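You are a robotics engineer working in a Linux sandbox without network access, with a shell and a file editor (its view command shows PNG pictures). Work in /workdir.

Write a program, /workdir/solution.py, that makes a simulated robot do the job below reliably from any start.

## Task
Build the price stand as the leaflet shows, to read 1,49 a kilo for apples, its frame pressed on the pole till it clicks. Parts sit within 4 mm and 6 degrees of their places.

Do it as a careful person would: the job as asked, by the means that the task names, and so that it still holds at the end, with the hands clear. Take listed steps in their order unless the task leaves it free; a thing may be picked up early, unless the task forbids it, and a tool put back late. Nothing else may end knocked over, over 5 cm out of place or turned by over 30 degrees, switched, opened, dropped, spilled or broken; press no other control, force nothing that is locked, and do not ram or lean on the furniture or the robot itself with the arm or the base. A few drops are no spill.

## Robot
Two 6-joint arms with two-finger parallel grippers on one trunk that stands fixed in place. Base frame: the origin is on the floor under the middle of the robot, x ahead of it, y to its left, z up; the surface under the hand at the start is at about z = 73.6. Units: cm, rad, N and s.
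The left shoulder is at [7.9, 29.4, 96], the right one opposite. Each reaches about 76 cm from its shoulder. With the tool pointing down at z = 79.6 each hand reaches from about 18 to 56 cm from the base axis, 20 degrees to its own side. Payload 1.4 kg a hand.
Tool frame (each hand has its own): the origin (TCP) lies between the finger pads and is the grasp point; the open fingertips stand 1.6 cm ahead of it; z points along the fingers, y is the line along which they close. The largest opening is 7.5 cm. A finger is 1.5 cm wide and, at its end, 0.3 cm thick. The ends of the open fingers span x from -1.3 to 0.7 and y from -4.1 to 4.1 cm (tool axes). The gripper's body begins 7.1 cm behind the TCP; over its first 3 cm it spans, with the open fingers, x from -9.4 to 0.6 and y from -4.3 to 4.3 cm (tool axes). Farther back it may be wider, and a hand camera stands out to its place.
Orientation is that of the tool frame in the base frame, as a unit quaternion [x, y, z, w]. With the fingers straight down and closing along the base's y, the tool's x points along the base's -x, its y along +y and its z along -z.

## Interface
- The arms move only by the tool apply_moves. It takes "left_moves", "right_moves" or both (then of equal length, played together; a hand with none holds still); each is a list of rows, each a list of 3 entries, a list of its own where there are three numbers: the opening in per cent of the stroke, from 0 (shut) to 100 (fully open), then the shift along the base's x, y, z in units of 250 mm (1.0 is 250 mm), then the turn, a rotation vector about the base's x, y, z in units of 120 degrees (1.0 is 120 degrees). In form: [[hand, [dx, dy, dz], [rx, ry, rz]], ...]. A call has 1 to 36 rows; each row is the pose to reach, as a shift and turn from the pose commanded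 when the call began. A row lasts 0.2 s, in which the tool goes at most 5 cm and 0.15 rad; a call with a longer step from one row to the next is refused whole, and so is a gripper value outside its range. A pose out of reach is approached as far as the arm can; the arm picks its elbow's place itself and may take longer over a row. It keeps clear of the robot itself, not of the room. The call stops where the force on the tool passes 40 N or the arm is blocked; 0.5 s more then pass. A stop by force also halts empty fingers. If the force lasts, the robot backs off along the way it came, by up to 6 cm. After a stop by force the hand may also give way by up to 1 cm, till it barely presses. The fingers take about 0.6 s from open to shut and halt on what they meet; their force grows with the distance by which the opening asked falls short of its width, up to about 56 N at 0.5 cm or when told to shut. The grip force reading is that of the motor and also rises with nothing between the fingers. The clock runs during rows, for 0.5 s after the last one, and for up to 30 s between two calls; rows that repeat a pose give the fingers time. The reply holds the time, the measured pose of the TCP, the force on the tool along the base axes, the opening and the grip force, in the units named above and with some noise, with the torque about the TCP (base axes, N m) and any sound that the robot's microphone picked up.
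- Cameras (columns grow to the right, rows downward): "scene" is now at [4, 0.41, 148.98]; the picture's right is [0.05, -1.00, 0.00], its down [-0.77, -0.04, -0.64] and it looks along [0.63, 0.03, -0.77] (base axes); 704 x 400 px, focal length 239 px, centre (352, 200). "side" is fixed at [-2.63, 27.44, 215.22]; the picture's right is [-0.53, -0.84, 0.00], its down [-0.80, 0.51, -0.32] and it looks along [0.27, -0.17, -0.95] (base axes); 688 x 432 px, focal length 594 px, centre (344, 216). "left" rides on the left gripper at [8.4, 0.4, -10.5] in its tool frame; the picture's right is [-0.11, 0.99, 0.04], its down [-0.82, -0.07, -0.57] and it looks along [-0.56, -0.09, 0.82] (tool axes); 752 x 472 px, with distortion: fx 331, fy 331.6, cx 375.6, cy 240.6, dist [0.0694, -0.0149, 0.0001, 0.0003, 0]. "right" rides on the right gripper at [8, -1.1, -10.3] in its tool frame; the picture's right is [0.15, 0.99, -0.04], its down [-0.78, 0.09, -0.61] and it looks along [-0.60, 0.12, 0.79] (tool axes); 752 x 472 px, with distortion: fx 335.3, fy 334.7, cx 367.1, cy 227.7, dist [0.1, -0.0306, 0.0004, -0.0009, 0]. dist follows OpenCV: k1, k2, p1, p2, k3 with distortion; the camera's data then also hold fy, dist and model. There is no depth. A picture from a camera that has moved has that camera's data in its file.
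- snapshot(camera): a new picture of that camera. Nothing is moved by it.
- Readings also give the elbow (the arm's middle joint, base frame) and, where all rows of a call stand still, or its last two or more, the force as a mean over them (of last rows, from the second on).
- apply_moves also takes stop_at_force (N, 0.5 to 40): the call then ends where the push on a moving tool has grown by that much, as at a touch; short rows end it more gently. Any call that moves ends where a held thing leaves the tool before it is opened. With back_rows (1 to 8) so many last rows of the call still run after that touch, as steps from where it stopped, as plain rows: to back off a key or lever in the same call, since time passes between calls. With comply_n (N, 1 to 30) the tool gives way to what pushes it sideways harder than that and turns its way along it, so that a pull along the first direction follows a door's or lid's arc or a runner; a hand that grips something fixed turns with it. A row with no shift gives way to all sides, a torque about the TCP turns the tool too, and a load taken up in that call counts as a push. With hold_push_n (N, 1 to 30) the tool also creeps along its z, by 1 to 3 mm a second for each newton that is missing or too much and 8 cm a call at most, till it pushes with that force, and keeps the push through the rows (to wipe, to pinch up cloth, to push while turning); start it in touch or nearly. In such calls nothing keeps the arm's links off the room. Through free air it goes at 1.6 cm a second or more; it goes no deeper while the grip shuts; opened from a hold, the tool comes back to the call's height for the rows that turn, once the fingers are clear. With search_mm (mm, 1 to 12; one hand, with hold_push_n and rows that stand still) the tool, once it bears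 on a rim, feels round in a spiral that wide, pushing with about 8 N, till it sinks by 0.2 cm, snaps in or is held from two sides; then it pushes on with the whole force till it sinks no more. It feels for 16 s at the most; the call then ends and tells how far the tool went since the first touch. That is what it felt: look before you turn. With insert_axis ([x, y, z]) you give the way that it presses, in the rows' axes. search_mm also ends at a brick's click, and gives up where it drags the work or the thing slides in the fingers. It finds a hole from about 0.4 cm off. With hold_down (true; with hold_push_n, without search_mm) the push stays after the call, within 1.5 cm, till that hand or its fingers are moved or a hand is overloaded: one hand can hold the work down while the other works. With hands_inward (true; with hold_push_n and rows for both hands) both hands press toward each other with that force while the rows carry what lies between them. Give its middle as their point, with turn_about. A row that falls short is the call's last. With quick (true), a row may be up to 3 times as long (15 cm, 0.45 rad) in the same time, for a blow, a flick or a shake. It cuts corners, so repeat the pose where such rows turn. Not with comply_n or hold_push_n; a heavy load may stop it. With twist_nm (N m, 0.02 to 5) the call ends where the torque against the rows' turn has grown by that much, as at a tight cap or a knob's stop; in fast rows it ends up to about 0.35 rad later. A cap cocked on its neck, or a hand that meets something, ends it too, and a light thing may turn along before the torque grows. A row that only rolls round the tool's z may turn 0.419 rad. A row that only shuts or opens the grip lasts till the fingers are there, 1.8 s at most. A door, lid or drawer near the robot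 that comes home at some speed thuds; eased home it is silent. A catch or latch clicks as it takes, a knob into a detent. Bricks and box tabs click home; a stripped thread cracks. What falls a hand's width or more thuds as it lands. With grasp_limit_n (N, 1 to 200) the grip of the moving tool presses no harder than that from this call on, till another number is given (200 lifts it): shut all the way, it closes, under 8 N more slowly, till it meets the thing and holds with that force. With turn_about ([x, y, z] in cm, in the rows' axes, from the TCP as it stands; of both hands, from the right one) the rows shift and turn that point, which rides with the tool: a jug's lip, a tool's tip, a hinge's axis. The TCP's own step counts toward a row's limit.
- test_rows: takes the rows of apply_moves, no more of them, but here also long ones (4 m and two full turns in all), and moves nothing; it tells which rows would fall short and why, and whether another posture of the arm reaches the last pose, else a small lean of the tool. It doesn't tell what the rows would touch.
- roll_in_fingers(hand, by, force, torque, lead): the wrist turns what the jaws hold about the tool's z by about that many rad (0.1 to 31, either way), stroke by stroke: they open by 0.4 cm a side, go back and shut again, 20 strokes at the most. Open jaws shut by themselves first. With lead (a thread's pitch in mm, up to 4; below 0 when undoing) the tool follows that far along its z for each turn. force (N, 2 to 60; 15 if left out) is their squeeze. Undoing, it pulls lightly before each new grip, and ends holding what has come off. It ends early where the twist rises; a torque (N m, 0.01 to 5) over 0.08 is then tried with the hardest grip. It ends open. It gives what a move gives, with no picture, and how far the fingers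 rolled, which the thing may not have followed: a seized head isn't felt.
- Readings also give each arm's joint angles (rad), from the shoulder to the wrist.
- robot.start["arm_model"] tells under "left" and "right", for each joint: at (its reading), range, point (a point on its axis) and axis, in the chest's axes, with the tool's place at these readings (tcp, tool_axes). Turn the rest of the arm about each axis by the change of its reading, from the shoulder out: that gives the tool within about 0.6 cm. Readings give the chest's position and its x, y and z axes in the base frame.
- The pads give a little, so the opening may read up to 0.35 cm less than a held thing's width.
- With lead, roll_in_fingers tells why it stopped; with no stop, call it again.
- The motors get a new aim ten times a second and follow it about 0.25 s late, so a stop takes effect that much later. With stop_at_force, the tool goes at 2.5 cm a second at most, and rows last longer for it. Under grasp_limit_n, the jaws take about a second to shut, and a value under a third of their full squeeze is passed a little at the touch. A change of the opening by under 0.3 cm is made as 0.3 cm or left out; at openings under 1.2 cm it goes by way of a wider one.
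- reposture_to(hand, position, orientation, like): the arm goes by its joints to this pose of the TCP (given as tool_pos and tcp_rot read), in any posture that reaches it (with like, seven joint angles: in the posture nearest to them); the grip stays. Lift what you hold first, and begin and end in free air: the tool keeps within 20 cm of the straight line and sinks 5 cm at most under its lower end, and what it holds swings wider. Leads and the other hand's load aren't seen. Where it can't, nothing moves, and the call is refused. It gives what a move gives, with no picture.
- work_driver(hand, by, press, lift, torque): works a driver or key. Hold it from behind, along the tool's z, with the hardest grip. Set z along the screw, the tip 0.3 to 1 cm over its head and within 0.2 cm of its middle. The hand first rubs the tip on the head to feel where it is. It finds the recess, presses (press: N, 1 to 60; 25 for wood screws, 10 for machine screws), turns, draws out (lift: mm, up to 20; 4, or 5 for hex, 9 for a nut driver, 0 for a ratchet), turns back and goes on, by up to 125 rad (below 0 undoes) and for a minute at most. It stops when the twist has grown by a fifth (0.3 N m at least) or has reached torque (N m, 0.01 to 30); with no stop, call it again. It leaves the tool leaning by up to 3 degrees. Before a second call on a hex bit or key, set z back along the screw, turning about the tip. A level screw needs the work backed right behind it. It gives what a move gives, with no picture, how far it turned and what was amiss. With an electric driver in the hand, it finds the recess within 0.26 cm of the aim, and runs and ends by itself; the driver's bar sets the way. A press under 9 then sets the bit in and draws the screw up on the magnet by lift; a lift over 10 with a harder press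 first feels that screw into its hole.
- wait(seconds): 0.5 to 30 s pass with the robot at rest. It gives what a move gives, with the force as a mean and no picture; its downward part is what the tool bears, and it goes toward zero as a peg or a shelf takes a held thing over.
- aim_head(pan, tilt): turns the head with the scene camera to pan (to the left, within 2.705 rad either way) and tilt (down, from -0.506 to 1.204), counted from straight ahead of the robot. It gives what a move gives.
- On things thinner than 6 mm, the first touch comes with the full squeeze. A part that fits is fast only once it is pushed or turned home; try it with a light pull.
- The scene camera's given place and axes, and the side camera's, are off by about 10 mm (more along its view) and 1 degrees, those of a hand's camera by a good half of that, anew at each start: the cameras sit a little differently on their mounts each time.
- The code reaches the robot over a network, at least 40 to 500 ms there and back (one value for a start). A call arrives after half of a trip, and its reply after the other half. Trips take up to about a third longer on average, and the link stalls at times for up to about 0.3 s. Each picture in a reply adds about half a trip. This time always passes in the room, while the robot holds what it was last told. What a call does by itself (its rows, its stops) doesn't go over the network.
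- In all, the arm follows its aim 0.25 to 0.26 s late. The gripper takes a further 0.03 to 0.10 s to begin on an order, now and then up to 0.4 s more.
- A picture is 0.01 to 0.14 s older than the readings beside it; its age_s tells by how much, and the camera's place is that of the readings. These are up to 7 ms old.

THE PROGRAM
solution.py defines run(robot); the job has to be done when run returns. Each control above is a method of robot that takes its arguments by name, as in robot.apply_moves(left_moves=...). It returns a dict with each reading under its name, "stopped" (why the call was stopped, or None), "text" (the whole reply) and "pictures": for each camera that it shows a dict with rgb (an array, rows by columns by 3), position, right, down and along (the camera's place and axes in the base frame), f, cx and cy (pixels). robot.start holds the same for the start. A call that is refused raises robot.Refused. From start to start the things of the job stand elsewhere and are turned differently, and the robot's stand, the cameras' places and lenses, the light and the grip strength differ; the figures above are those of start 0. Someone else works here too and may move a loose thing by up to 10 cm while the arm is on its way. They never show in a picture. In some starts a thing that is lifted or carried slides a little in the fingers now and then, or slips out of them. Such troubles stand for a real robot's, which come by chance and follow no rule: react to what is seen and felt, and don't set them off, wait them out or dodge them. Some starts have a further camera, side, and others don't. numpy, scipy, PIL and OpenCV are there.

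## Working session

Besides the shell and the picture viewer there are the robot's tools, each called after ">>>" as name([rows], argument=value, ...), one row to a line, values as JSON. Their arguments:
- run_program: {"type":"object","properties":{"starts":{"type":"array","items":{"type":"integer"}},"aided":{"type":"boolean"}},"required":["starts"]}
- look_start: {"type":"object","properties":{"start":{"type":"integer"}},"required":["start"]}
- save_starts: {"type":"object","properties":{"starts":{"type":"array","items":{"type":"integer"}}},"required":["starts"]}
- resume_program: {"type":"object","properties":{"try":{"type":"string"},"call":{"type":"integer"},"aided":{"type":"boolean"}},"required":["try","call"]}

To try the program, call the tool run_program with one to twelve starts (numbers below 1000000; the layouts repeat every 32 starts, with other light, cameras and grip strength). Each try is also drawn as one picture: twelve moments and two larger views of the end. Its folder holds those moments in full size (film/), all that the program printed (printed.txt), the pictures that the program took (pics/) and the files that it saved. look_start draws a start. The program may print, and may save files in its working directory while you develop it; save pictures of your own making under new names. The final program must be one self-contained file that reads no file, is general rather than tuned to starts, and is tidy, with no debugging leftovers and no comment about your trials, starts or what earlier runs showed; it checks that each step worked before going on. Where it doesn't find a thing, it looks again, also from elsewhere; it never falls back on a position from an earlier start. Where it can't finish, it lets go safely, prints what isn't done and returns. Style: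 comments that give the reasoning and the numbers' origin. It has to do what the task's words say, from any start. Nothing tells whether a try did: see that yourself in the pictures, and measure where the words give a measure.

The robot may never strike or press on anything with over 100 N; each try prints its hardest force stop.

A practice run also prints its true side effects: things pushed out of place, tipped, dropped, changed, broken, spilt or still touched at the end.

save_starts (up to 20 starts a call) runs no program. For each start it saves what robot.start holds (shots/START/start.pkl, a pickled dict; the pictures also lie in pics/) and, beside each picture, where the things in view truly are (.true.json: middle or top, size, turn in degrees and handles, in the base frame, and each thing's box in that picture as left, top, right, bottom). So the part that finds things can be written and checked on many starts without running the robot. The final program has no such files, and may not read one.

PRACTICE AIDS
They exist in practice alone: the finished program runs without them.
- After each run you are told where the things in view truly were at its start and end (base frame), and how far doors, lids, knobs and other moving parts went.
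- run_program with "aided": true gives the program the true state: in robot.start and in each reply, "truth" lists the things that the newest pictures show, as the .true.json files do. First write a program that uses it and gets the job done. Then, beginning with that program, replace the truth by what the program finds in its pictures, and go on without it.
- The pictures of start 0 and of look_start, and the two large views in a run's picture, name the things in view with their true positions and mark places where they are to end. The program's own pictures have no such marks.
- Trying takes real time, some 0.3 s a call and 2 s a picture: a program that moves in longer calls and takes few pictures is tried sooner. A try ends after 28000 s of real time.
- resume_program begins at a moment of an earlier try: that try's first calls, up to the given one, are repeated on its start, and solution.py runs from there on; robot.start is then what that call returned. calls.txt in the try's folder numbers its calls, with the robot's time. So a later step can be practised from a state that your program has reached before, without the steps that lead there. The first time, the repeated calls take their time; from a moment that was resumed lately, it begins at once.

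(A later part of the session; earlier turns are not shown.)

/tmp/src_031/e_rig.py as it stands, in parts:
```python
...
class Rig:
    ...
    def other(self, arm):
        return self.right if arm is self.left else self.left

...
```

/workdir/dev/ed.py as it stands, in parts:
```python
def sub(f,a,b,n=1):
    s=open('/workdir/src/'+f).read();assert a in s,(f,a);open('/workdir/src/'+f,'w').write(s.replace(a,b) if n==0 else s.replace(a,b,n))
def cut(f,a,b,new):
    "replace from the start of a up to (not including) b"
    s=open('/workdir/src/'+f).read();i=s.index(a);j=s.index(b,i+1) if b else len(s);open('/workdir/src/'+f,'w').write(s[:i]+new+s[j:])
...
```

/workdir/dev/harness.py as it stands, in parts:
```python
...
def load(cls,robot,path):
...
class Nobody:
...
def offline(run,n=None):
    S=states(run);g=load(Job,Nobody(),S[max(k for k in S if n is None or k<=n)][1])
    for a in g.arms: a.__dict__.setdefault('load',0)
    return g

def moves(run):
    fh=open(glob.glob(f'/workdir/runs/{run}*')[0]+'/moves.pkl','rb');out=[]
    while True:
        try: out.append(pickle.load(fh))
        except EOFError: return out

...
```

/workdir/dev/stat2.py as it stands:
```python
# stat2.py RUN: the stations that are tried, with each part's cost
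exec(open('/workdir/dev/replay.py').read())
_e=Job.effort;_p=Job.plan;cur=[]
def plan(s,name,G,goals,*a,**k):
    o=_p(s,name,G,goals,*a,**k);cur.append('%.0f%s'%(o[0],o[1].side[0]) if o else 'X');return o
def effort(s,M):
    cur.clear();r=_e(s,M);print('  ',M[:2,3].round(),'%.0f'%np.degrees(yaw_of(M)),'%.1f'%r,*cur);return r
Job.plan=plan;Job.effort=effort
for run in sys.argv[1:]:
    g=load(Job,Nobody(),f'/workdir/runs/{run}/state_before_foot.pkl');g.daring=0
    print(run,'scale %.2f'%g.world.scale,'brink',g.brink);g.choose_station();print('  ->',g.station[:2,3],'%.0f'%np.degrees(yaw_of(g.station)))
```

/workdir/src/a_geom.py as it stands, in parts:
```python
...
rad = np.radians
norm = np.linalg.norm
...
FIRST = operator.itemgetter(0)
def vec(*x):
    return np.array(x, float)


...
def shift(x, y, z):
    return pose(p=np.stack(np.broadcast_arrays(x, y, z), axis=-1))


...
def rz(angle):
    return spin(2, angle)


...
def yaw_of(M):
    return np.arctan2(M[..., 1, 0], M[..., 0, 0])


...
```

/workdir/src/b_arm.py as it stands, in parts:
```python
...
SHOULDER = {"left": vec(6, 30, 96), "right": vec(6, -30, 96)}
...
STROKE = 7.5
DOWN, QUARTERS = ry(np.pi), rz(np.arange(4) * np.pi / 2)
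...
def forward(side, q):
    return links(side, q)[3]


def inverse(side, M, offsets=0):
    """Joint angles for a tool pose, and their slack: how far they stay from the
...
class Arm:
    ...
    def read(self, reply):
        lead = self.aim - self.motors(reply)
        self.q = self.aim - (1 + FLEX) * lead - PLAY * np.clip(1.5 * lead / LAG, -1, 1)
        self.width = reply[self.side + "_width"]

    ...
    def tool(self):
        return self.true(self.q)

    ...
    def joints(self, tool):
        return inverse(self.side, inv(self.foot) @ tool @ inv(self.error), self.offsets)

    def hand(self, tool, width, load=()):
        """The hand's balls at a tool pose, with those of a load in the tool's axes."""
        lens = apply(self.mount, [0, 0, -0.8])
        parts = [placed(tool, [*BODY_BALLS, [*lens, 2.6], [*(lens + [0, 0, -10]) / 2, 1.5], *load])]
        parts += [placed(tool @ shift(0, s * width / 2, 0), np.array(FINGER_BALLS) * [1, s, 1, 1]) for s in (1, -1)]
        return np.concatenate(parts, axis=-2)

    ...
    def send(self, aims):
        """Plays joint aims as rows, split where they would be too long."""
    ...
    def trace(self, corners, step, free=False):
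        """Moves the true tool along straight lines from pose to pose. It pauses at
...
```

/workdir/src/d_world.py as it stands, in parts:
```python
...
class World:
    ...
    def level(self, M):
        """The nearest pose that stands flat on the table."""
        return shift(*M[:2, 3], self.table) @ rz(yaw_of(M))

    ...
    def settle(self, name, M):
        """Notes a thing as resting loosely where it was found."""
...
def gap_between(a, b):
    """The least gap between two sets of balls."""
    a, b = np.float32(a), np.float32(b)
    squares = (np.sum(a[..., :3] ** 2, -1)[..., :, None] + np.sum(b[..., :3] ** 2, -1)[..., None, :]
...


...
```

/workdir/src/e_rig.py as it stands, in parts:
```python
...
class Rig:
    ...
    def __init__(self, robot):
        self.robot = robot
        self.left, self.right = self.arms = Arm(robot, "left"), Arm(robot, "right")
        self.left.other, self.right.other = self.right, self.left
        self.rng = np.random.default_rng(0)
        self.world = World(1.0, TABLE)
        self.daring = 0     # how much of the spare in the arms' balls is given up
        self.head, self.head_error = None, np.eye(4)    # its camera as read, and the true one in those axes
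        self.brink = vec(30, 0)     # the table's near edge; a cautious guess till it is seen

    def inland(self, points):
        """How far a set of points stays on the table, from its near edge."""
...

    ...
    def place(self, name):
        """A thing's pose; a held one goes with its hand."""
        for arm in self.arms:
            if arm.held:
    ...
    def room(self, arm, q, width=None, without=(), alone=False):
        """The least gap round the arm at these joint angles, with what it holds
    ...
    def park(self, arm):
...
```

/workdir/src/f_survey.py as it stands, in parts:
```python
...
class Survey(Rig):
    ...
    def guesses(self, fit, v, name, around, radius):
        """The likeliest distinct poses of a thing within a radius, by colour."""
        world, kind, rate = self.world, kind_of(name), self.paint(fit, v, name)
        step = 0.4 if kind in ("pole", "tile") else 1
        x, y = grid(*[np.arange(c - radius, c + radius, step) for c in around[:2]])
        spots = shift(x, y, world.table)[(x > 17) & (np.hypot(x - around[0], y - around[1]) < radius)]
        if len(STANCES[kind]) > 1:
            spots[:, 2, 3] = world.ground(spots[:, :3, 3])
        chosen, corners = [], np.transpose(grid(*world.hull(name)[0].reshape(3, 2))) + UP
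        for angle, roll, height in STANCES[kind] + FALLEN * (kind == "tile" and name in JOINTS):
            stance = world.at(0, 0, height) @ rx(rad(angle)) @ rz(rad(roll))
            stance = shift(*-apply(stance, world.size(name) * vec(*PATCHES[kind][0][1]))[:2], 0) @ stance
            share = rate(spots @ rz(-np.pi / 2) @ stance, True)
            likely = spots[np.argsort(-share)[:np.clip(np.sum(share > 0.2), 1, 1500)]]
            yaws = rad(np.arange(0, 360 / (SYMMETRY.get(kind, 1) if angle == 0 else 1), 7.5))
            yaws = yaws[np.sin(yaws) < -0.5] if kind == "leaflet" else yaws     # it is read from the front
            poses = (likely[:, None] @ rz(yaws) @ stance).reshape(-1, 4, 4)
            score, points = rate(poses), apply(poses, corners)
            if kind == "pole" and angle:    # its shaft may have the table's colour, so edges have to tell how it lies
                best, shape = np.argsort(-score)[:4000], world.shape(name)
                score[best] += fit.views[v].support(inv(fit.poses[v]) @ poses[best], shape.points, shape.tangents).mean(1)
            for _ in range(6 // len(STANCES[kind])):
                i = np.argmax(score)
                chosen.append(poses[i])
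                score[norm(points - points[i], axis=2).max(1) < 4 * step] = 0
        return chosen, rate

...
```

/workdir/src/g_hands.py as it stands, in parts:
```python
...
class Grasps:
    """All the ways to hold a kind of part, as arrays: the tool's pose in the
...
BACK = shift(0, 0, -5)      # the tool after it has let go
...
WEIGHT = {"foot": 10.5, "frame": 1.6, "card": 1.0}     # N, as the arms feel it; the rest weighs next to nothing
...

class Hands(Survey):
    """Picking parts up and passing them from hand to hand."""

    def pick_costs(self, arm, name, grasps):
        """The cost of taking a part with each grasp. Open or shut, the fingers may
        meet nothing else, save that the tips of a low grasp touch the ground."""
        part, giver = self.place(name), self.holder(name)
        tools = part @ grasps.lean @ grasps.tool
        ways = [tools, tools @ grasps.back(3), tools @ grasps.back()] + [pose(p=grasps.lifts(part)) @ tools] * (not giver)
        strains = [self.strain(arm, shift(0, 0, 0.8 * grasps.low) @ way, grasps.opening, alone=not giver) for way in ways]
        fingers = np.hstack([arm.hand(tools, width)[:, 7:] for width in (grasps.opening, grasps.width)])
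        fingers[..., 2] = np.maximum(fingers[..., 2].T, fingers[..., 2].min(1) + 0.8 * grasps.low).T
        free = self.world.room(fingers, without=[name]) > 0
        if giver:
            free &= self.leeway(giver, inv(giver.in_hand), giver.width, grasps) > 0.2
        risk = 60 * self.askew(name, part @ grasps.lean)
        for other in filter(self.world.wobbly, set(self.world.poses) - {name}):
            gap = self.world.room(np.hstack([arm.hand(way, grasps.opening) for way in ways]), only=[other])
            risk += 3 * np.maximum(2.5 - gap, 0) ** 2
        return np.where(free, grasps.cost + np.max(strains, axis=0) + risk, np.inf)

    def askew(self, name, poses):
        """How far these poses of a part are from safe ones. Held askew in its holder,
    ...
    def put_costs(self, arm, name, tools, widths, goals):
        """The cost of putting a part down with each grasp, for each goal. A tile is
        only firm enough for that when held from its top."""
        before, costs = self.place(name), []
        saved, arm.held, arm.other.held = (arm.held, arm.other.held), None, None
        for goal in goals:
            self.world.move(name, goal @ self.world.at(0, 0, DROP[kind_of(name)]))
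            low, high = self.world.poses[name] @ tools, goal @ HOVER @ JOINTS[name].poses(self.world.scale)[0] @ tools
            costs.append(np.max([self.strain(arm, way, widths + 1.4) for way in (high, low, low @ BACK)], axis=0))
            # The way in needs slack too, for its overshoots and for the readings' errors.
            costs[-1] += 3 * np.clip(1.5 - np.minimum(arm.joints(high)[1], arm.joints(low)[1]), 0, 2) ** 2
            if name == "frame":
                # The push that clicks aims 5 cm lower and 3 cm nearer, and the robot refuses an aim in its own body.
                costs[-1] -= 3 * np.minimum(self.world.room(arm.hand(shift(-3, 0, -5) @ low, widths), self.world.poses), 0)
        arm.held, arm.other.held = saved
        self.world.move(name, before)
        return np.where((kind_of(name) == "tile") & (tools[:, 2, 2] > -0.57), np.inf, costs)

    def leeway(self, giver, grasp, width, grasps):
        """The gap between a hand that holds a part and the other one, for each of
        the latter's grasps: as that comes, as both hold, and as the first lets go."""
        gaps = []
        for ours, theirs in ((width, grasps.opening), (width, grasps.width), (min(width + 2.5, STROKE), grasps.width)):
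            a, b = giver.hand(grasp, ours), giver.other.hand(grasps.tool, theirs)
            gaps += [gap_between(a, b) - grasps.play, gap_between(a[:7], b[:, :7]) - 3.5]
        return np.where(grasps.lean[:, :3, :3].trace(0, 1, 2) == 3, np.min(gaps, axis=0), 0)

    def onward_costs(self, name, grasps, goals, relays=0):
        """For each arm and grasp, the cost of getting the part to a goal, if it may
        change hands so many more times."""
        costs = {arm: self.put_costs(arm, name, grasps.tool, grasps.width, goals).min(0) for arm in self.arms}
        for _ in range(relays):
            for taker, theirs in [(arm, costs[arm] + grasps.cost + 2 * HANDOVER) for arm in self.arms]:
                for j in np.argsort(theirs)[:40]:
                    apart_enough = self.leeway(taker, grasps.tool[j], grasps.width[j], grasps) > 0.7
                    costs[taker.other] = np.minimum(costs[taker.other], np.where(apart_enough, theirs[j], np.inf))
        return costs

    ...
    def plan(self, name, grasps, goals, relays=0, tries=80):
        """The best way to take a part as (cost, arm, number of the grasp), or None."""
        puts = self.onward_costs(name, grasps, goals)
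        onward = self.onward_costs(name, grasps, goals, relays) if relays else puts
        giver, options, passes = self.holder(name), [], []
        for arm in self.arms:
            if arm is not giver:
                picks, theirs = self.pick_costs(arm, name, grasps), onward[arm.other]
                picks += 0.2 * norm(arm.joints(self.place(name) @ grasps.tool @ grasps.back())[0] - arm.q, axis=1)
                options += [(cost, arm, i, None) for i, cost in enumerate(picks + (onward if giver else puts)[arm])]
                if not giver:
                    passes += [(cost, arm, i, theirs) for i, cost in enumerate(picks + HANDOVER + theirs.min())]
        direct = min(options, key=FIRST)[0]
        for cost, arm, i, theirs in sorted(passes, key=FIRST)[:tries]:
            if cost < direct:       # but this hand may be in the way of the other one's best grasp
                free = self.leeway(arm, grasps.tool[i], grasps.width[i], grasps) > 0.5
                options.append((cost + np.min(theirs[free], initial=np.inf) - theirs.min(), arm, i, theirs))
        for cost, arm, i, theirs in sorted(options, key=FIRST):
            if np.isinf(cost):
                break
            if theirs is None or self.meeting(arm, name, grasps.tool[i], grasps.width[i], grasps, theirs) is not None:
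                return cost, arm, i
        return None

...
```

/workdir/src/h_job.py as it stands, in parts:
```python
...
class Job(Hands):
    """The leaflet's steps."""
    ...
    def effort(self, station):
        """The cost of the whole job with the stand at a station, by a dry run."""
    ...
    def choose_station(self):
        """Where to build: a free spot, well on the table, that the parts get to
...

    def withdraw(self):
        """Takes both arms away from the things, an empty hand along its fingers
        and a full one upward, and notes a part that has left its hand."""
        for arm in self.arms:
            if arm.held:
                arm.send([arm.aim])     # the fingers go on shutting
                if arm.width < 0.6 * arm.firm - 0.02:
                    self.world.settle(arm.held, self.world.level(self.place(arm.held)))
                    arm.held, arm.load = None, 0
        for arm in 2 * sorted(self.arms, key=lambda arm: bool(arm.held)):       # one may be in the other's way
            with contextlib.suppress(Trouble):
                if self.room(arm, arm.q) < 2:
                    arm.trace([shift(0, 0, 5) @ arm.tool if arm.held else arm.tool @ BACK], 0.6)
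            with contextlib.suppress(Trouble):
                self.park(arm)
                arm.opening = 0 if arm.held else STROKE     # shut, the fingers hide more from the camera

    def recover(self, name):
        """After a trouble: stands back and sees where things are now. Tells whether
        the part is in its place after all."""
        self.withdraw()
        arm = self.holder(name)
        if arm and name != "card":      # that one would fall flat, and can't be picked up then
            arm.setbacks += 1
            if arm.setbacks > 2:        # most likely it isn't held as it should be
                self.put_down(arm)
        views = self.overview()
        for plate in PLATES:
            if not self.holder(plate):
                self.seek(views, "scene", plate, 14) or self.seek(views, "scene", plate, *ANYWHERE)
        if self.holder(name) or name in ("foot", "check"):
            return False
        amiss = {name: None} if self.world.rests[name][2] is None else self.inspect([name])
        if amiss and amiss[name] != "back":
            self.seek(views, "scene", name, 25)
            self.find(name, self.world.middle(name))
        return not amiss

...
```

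```bash
cd /workdir && cat > /tmp/e6.py <<'E'
exec(open('/workdir/dev/ed.py').read())
cut('h_job.py','''    def withdraw(self):''','''    def recover(''','''    def withdraw(self):
        """Takes both arms away from the things, an empty hand along its fingers
        and a full one upward, and notes where a part has left its hand."""
        def feel(arm):
            if arm.held:
                arm.send([arm.aim])     # the fingers go on shutting
                if arm.width < 0.6 * arm.firm - 0.02:
                    self.world.settle(arm.held, self.world.level(self.place(arm.held)))
                    arm.held, arm.load = None, 0

        def clear(arm):
            if self.room(arm, arm.q) < 2:
                arm.trace([shift(0, 0, 5) @ arm.tool if arm.held else arm.tool @ BACK], 0.6)

        def rest(arm):
            self.park(arm)
            arm.opening = 0 if arm.held else STROKE     # shut, the fingers hide more from the camera

        for arm in self.arms:
            feel(arm)
        # Twice, since one arm may be in the other's way.
        for arm, move in itertools.product(2 * sorted(self.arms, key=lambda arm: bool(arm.held)), (clear, rest)):
            try:
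                move(arm)
            except Trouble:
                feel(arm)

''')
sub('e_rig.py',"self.brink = vec(30, 0)     # the table's near edge; a cautious guess till it is seen","self.brink = vec(19, 0)     # the table's near edge; till it is seen, just before the robot's platform")
sub('f_survey.py','[(x > 17) & (np.hypot','[(self.inland(np.c_[x, y][:, None]) > -2) & (np.hypot')
sub('g_hands.py','''        risk = 60 * self.askew(name, part @ grasps.lean)
''','''        risk = 60 * self.askew(name, part @ grasps.lean) + burden(arm, name, part)
''')
sub('g_hands.py','''            costs[-1] += 3 * np.clip(1.5 - np.minimum(arm.joints(high)[1], arm.joints(low)[1]), 0, 2) ** 2
''','''            costs[-1] += 3 * np.clip(1.5 - np.minimum(arm.joints(high)[1], arm.joints(low)[1]), 0, 2) ** 2
            costs[-1] += burden(arm, name, goal)
''')
sub('g_hands.py','''class Hands(Survey):''','''def burden(arm, name, part):
    """The cost of a part's leverage on the shoulder, which gives out at about 7 N m."""
    return 0.07 * max(WEIGHT.get(name, 0) * norm((part[:3, 3] - SHOULDER[arm.side])[:2]) - 600, 0)


class Hands(Survey):''')
E
python3 /tmp/e6.py; python3 - <<'E'
exec(open('/workdir/dev/replay.py').read())
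for run,n in (('072_start618',12),):
    g=offline(run,n);g.daring=0;g.choose_station();print(g.station[:2,3],np.degrees(yaw_of(g.station)));o=g.plan('foot',Grasps(g.world,'foot'),g.station@QUARTERS);print(o[0],o[1].side)
E
dev/lg.sh 071_start582 10 40 200 | tail -12; python3 dev/stat2.py 071_start582;  dev/tr.sh 072 | head -20
```

```text
[32.  2.] -5.0
2.873606989465276 left
 seek[10] tile 5 right True 3.3s rack
 seek[10] tile 6 right True 3.2s rack
 figure card left apples
 figure tile 1 right nine
 figure tile 2 right seven
 figure tile 3 right one
 figure tile 4 right kilo
 figure tile 5 right six
 figure tile 6 right four
===== foot
Trouble with the foot: no hand can reach the foot
===== foot
071_start582 scale 1.04 brink [25.25 -0.03]
   [58. 10.] -120 115.7 2l X X X 7l 7l 10l
   [58. 10.] -30 88.5 2l X 5l 8r 3l X 11l
   [34. 30.] -65 60.5 2l 8r 5l X 2l 4l 10l
   [32. 36.] -5 61.6 2l 8r 5l X 2l 5l 9l
   [34. 32.] -125 86.5 2l 8r X X 3l 7l 6l
   [34. 36.] -45 61.5 2l 8r 5l X 2l 5l 9l
   [ 38. -36.] -125 61.7 11r 8l 2r 7r 2r 2r X
   [34. 30.] -145 88.3 2l 8r X X 5l 7l 6l
   [ 34. -36.] -85 77.9 X 8l 2r 2r 2r 4r X
   [34. 32.] -25 61.7 2l 8r 5l X 2l 5l 9l
   [35. 30.] -65 60.5 2l 8r 5l X 2l 4l 10l
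   [34. 31.] -65 60.7 2l 8r 5l X 2l 3l 10l
   [33. 30.] -65 60.5 2l 8r 5l X 2l 4l 10l
   [34. 29.] -65 60.5 2l 8r 5l X 2l 4l 10l
   [35. 36.] -45 61.7 2l 8r 5l X 2l 5l 9l
   [34. 37.] -45 60.7 2l 8r 5l X 2l 4l 9l
   [33. 36.] -45 60.9 2l 8r 5l X 2l 4l 9l
   [34. 35.] -45 61.7 2l 8r 5l X 2l 5l 9l
   [35. 32.] -25 61.6 2l 8r 5l X 2l 5l 9l
   [34. 33.] -25 61.6 2l 8r 5l X 2l 5l 9l
   [33. 32.] -25 61.7 2l 8r 5l X 2l 5l 9l
   [34. 31.] -25 45.8 2l 8r 5l 14r 2l 5l 9l
  -> [34. 32.] -25
072_start607
072_start608
072_start609
   29 foot: the right arm was stopped (stopped in row 8 (right hand): the he
   95 frame: the frame can't be seen where expected
   204 tile four: the right arm was stopped (stopped in row 17 (right hand): 
072_start614
   153 tile one: the tile one didn't come up as it should
072_start615
072_start618
   24 foot: the right arm was stopped (stopped in row 12 (right hand): the a
   34 foot: the foot can't change hands
   37 foot: no hand can reach the foot
   39 foot: no hand can reach the foot
   41 foot: no hand can reach the foot
   43 foot: no hand can reach the foot
   45 foot: no hand can reach the foot
   47 foot: no hand can reach the foot
   49 foot: no hand can reach the foot
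072_start619
```

```bash
cd /workdir && cat > /tmp/e7.py <<'E'
exec(open('/workdir/dev/ed.py').read())
cut('g_hands.py','''        gaps = []
        for ours, theirs in''','''    def onward_costs''','''        j, gaps = np.flatnonzero(grasps.lean.trace(0, 1, 2) == 4), []       # a held part can't be given a lean
        for ours, theirs in ((width, grasps.opening), (width, grasps.width), (min(width + 2.5, STROKE), grasps.width)):
            a, b = giver.hand(grasp, ours), giver.other.hand(grasps.tool[j], theirs[j])
            gaps += [gap_between(a, b) - grasps.play, gap_between(a[:7], b[:, :7]) - 3.5]
        return np.bincount(j, np.min(gaps, axis=0), len(grasps.tool))

''')
sub('g_hands.py','in sorted(passes, key=FIRST)[:tries]:','in sorted(passes, key=FIRST)[:120]:')
sub('g_hands.py','''        for cost, arm, i, theirs in sorted(options, key=FIRST):
''','''        for cost, arm, i, theirs in sorted(options, key=FIRST)[:tries] + [direct]:
''')
sub('g_hands.py','''        direct = min(options, key=FIRST)[0]
''','''        direct = min(options, key=FIRST)
''')
sub('g_hands.py','if cost < direct:       # but','if cost < direct[0]:    # but')
E
python3 /tmp/e7.py; time python3 dev/stat2.py 071_start582;  dev/lg.sh 072_start614 140 175 200 | grep -v "mv\[.*\(settle\|travel\)"; dev/lg.sh 072_start609 80 100 200 | grep -v "mv\[.*\(settle\|travel\)"
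```

```text
071_start582 scale 1.04 brink [25.25 -0.03]
   [58. 10.] -120 115.7 2l X X X 7l 7l 10l
   [58. 10.] -30 88.5 2l X 5l 8r 3l X 11l
   [34. 30.] -65 60.5 2l 8r 5l X 2l 4l 10l
   [32. 36.] -5 61.6 2l 8r 5l X 2l 5l 9l
   [34. 32.] -125 86.5 2l 8r X X 3l 7l 6l
   [34. 36.] -45 61.5 2l 8r 5l X 2l 5l 9l
   [ 38. -36.] -125 61.7 11r 8l 2r 7r 2r 2r X
   [34. 30.] -145 88.3 2l 8r X X 5l 7l 6l
   [ 34. -36.] -85 77.9 X 8l 2r 2r 2r 4r X
   [34. 32.] -25 61.7 2l 8r 5l X 2l 5l 9l
   [35. 30.] -65 60.5 2l 8r 5l X 2l 4l 10l
   [34. 31.] -65 60.7 2l 8r 5l X 2l 3l 10l
   [33. 30.] -65 60.5 2l 8r 5l X 2l 4l 10l
   [34. 29.] -65 60.5 2l 8r 5l X 2l 4l 10l
   [35. 36.] -45 61.7 2l 8r 5l X 2l 5l 9l
   [34. 37.] -45 60.7 2l 8r 5l X 2l 4l 9l
   [33. 36.] -45 60.9 2l 8r 5l X 2l 4l 9l
   [34. 35.] -45 61.7 2l 8r 5l X 2l 5l 9l
   [35. 32.] -25 61.6 2l 8r 5l X 2l 5l 9l
   [34. 33.] -25 61.6 2l 8r 5l X 2l 5l 9l
   [33. 32.] -25 61.7 2l 8r 5l X 2l 5l 9l
   [34. 31.] -25 45.8 2l 8r 5l 14r 2l 5l 9l
  -> [34. 32.] -25
 mv[143] l grip 0.0 miss [-0.0 -0.0 -0.] F [2.1, -2.1, 0.5] w0.32
 mv[145] l trace 4.0 miss [-1.7 2.4 -3.5] F [0.2, 0.2, -0.4]
 look[146] l S[0.39, 0.4] one:0.7 rack:0.3 nine:0.0 seven:0.5 kilo:0.0 six:0.5 four:0.7 dl[0. 0. 0. 0. 0. 0.] d_tile one[0. 0. 0. 0. 0. 0.]
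 look[147] l S[0.34, 0.4] rack:0.3 nine:0.0 seven:0.4 kilo:0.0 six:0.5 four:0.7 dl[0. 0. 0. 0. 0. 0.]
 mv[148] l trace 3.3 miss [-0.4 0.7 -0.0] F [3.5, -5.0, 0.9]
 mv[149] l grip 0.0 miss [0.0 -0.1 0.0] F [-1.0, 2.0, 1.3] w0.32
 mv[151] l grip 0.0 miss [0.0 0.0 0.] F [0.4, -1.3, -0.8] w2.32
 mv[153] l trace 5.0 miss [-0.1 0.0 -0.3] F [3.9, -6.4, -0.5]
Trouble with the tile one: the tile one didn't come up as it should
===== tile one
 seek[157] foot scene True 0.7s table
 seek[157] board scene True 0.6s table
 seek[157] rack scene True 1.1s table
 seek[157] tile one scene True 0.6s rack
 look[159] r S[0.6] foot:0.0 board:0.8 rack:0.6 dr[0.0 -0. -0.0 -0.5 -0.6 -0.1]
 seek[159] tile one right True 0.7s rack
 figure tile one right one
 look[163] l S[0.7] rack:0.6 nine:0.0 seven:0.8 one:0.7 kilo:0.0 six:0.8 four:0.7 dl[0.2 -0.0 0.2 0.1 0.6 -0.0] d_tile one[0.1 -0.0 0.0 -1. 0.1 0.1]
 mv[164] l trace 2.4 miss [-0.1 0.3 -0.4] F [-1.8, 5.5, 0.2]
 look[165] l S[0.6] rack:0.7 nine:0.0 seven:0.8 one:0.6 kilo:0.0 six:0.9 four:0.7 dl[-0.0 -0.0 -0.0 -0.0 0.1 -0.0] d_tile one[0.1 0.0 -0.0 0.3 0.1 0.7]
 mv[167] l trace 3.6 miss [-0.1 0.1 -0.3] F [-3.2, 5.0, 0.7]
 look[168] l S[0.7] rack:0.7 nine:0.0 seven:0.9 one:0.8 kilo:0.0 six:0.9 four:0.8 dl[0.0 0.0 0.0 0.0 0.0 -0.] d_tile one[0.1 0.0 0. 0.3 -0.0 0.4]
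 mv[174] l grip 0.0 miss [-0.0 -0. 0.] F [1.4, -2.6, 2.8] w0.34
 look[81] l+r S[0.6, 0.6, 0.48, 0.44, 0.02, 0.16, 0.33, 0.3] foot:0.89/0.8 pole:0.49/0.6 dl[-0.0 0.0 -0.0 -0.0 0.0 -0.1] dr[0. 0.0 0. -0.1 -0.0 0.] d_pole[0. -0.2 -0.1 -1.6 -0.4 0.2] d_foot[0.0 -0.0 -
off [-0. -0.1 1.0 -1.9 -0.2 0.1]
try 2 [-0. -0.1 -1.3]
 mv[82] l trace 1.5 miss [0.1 0.2 0.8] F [-0.1, 1.9, 9.1]
 mv[83] l grip 0.0 miss [0.0 0.0 -0.0] F [-1.6, -0.4, 1.5] w1.29
 mv[85] l grip 0.0 miss [0.0 0. -0.] F [-0.9, 0.5, 0.3] w2.50
 mv[87] l trace 5.0 miss [-0.0 0.0 -0.1] F [-0.5, 0.3, -1.5]
 look[89] l+r S[0.61, 0.6] foot:0.85/0.8 pole:0.59/0.6 dl[-0.1 -0.1 -0.0 0.0 -0.2 0.1] dr[-0.0 -0.0 -0. 0.0 -0.0 0.] d_pole[-0.0 -0.0 -0.0 0.3 -0.1 -0.2]
height -0.02
===== frame
 look[93] l S[0.76, 0.5] frame:0.8 dl[0. -0.1 -0.1 0.2 0.1 -0.4] d_frame[-0. -0.0 0.0 0.3 -0.2 0.1]
 mv[94] l trace 2.8 miss [-0.0 0.1 -0.0] F [0.4, -0.6, 2.5]
 look[95] l S[0.16, 0.0] frame:0.1 dl[0. 0. 0. 0. 0. 0.] d_frame[0. 0. 0. 0. 0. 0.]
Trouble with the frame: the frame can't be seen where expected
===== frame
 mv[96] l trace 5.0 miss [-0.1 -0.0 -0.1] F [-0.1, 0.0, -1.4]
 seek[99] foot scene True 0.5s table
 seek[99] board scene True 0.6s table
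 seek[99] rack scene True 1.1s table
 seek[99] frame scene True 0.4s table
real	0m27.369s
user	0m27.871s
sys	0m0.116s
```

```bash
cd /workdir && grep -n "\[14[0-9]\]" runs/072_start614/log.txt | cut -c1-200; sed -n 143,146p runs/072_start614/calls.txt | cut -c1-200; cat > /tmp/g1.py <<'E'
exec(open('/workdir/dev/replay.py').read())
np.set_printoptions(precision=3)
for m in moves('072_start614'):
    if m[0] in (143,145,148,176): print(m[0],'q0',m[2],'\n  goal',m[3][-1],'\n  got',m[4],'\n  aim',m[5],inverse('left',forward('left',m[3][-1]))[1])
g=load(Job,Nobody(),f'/workdir/runs/071_start582/state_before_foot.pkl');w=g.world;g.daring=0
_p=Job.plan
def plan(s,name,G,goals,*a,**k):
    o=_p(s,name,G,goals,*a,**k)
    if name=='tile four':
        def d(i): return f'{i} p{G.tool[i][:3,3]} z{G.tool[i][:3,2]} y{G.tool[i][:3,1]}'
        c=s.onward_costs(name,G,goals)
        for s.daring in (0,1):
          for arm in s.arms:
            p=s.pick_costs(arm,name,G);print(arm.side,'picks',np.isfinite(p).sum(),p.min(),'puts',np.isfinite(c[arm]).sum(),c[arm].min())
            for i in np.flatnonzero(np.isfinite(p)):
                gap=s.leeway(arm,G.tool[i],G.width[i],G);gap[gap==0]=-9
                if not s.daring and G.lean[i].trace()==4: print('  ',d(i),p[i].round(1),np.where(np.isfinite(c[arm.other]),gap,-9).max().round(2),gap.max().round(2))
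          print([_p(s,name,G,goals,r) for r in range(3)])
        s.daring=0
    return o
Job.plan=plan
g.effort(shift(34,32,w.table)@rz(rad(-25)))
E
python3 /tmp/g1.py
```

```text
279:   mv[140] l settle 0.2 miss [ 0.29 -0.41  0.77] q [  2  -1 -23   2   5   2] F [-4.1, 4.5, 0.1] w3.04
280:   mv[141] l settle 0.9 miss [-0.07  0.22 -0.27] q [ 2  6 -3  8  2  0] F [-0.2, 0.1, 1.9] w3.04
281:   mv[142] l settle 0.3 miss [ 0.05 -0.19  0.25] q [-2  0 -8  0 -3 -3] F [-2.7, 3.5, -0.1] w3.04
282:   mv[143] l grip 0.0 miss [-0.03 -0.06 -0.  ] q [  0  -8  18 -13   4  -1] F [2.1, -2.1, 0.5] w0.32
283:   mv[145] l trace 4.0 miss [-1.71  2.48 -3.56] q [ -4  -9 139  17  -4   7] F [0.2, 0.2, -0.4]
284: look[146] l doubt[0.5] 3.0s S[0.39, 0.47] one:0.73 rack:0.34 nine:0.00 seven:0.50 kilo:0.00 six:0.50 four:0.73 dl[0. 0. 0. 0. 0. 0.] d_tile one[0. 0. 0. 0. 0. 0.]
285: look[147] l doubt[0.5] 4.8s S[0.34, 0.44] rack:0.33 nine:0.00 seven:0.47 kilo:0.00 six:0.52 four:0.74 dl[0. 0. 0. 0. 0. 0.]
286:   mv[148] l trace 3.3 miss [-0.4   0.72 -0.04] q [  1  -4   3  33  -1 -13] F [3.5, -5.0, 0.9]
287:   mv[149] l grip 0.0 miss [ 0.02 -0.1   0.03] q [ -1   8 -17   7   0   2] F [-1.0, 2.0, 1.3] w0.32
143 407.2 s apply_moves
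144 408.1 s apply_moves
145 410.9 s apply_moves
146 411.1 s snapshot
143 q0 [-1.004  1.288  0.499  0.993  0.335  0.762] 
  goal [-1.004  1.288  0.499  0.993  0.335  0.762] 
  got [-1.003  1.28   0.517  0.98   0.34   0.761] 
  aim [-1.001  1.296  0.488  0.984  0.33   0.76 ] 0.1327078954063623
145 q0 [-1.003  1.28   0.517  0.98   0.34   0.761] 
  goal [-1.004  1.337  0.244  1.196  0.339  0.76 ] 
  got [-1.008  1.327  0.382  1.213  0.335  0.767] 
  aim [-1.001  1.296  0.443  1.217  0.332  0.76 ] -0.2999227680096723
148 q0 [-1.008  1.327  0.382  1.213  0.335  0.767] 
  goal [-1.003  1.28   0.517  0.98   0.34   0.761] 
  got [-1.002  1.275  0.52   1.013  0.339  0.748] 
  aim [-0.995  1.239  0.535  0.957  0.361  0.75 ] 0.1930680947940857
176 q0 [-1.027  1.057  0.989  0.647  0.272  0.719] 
  goal [-1.033  0.999  0.939  0.753  0.27   0.714] 
  got [-1.027  1.002  0.942  0.746  0.275  0.718] 
  aim [-1.039  0.957  0.911  0.774  0.264  0.704] 2.820846389792692
left picks 1 7.700976215649698 puts 31 1.0196456975177748
   178 p[-0.    -1.299  3.571] z[ 0.     0.866 -0.5  ] y[-1.  0. -0.] 7.7 -9.0 1.57
right picks 47 0.5375603207801637 puts 0 inf
   10 p[-0.104  0.     5.816] z[ 0.174  0.    -0.985] y[0. 1. 0.] 1.7 -6.58 2.74
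   13 p[-0.     0.     5.825] z[ 0.  0. -1.] y[0. 1. 0.] 1.0 -5.39 2.75
   16 p[0.104 0.    5.816] z[-0.174  0.    -0.985] y[0. 1. 0.] 0.8 -3.8 2.76
   19 p[0.205 0.    5.789] z[-0.342  0.    -0.94 ] y[0. 1. 0.] 0.8 -4.29 2.76
   22 p[0.3   0.    5.745] z[-0.5    0.    -0.866] y[0. 1. 0.] 0.9 -4.75 2.62
   25 p[0.386 0.    5.685] z[-0.643  0.    -0.766] y[0. 1. 0.] 1.1 -4.98 2.44
   28 p[0.386 0.    5.685] z[-0.643 -0.    -0.766] y[ 0. -1.  0.] 1.0 -6.48 2.79
   31 p[0.3   0.    5.745] z[-0.5   -0.    -0.866] y[ 0. -1.  0.] 0.8 -6.39 2.82
   34 p[0.205 0.    5.789] z[-0.342 -0.    -0.94 ] y[ 0. -1.  0.] 0.6 -7.08 2.76
   37 p[0.104 0.    5.816] z[-0.174 -0.    -0.985] y[ 0. -1.  0.] 0.5 -6.41 2.74
   40 p[-0.     0.     5.825] z[ 0.  0. -1.] y[ 0. -1.  0.] 0.5 -4.97 2.75
   43 p[-0.104 -0.     5.816] z[ 0.174  0.    -0.985] y[ 0. -1.  0.] 0.6 -3.48 2.76
   46 p[-0.205 -0.     5.789] z[ 0.342  0.    -0.94 ] y[ 0. -1.  0.] 0.8 -2.92 2.76
   54 p[-0.    -0.613  5.739] z[ 0.     0.766 -0.643] y[-1.  0.  0.] 5.5 -6.75 2.72
   55 p[-0.    -0.514  5.838] z[ 0.     0.643 -0.766] y[-1.  0.  0.] 5.2 -6.69 2.7
   56 p[-0.    -0.4    5.918] z[ 0.     0.5   -0.866] y[-1.  0.  0.] 4.9 -6.92 2.7
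   57 p[-0.    -0.274  5.977] z[ 0.     0.342 -0.94 ] y[-1.  0.  0.] 4.8 -7.59 2.69
   58 p[-0.    -0.139  6.013] z[ 0.     0.174 -0.985] y[-1.  0.  0.] 4.7 -5.73 2.71
   59 p[-0.    -0.     6.025] z[ 0.  0. -1.] y[-1.  0.  0.] 4.8 -4.87 2.75
   60 p[0.    0.139 6.013] z[-0.    -0.174 -0.985] y[-1.  0.  0.] 4.9 -4.87 2.7
   178 p[-0.    -1.299  3.571] z[ 0.     0.866 -0.5  ] y[-1.  0. -0.] 7.4 -4.7 1.57
[None, (np.float64(21.231020451823515), <sol.Arm object at 0x7f17020e4ec0>, 178), (np.float64(21.231020451823515), <sol.Arm object at 0x7f17020e4ec0>, 178)]
left picks 1 7.700976215649698 puts 31 1.0196456975177748
right picks 47 0.5375603207801637 puts 0 inf
[None, (np.float64(21.231020451823515), <sol.Arm object at 0x7f17020e4ec0>, 178), (np.float64(21.231020451823515), <sol.Arm object at 0x7f17020e4ec0>, 178)]
```

```bash
cd /workdir; ls; wc -l src/*.py; cat dev/build.sh; ls runs | tail -5
```

```text
__pycache__
dev
pics
runs
shots
solution.py
src
start0
tab.py
tab2.py
   118 src/a_geom.py
   329 src/b_arm.py
   379 src/c_vision.py
   266 src/d_world.py
   296 src/e_rig.py
   362 src/f_survey.py
   330 src/g_hands.py
   321 src/h_job.py
  2401 total
#!/bin/bash
# build.sh [harness]: solution.py = sources (+ a development harness)
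cd /workdir; cat src/*.py $@ > solution.py; python3 -m py_compile solution.py && wc -l solution.py
072_start623
072_start625
072_start627
072_start628
072_start638
```

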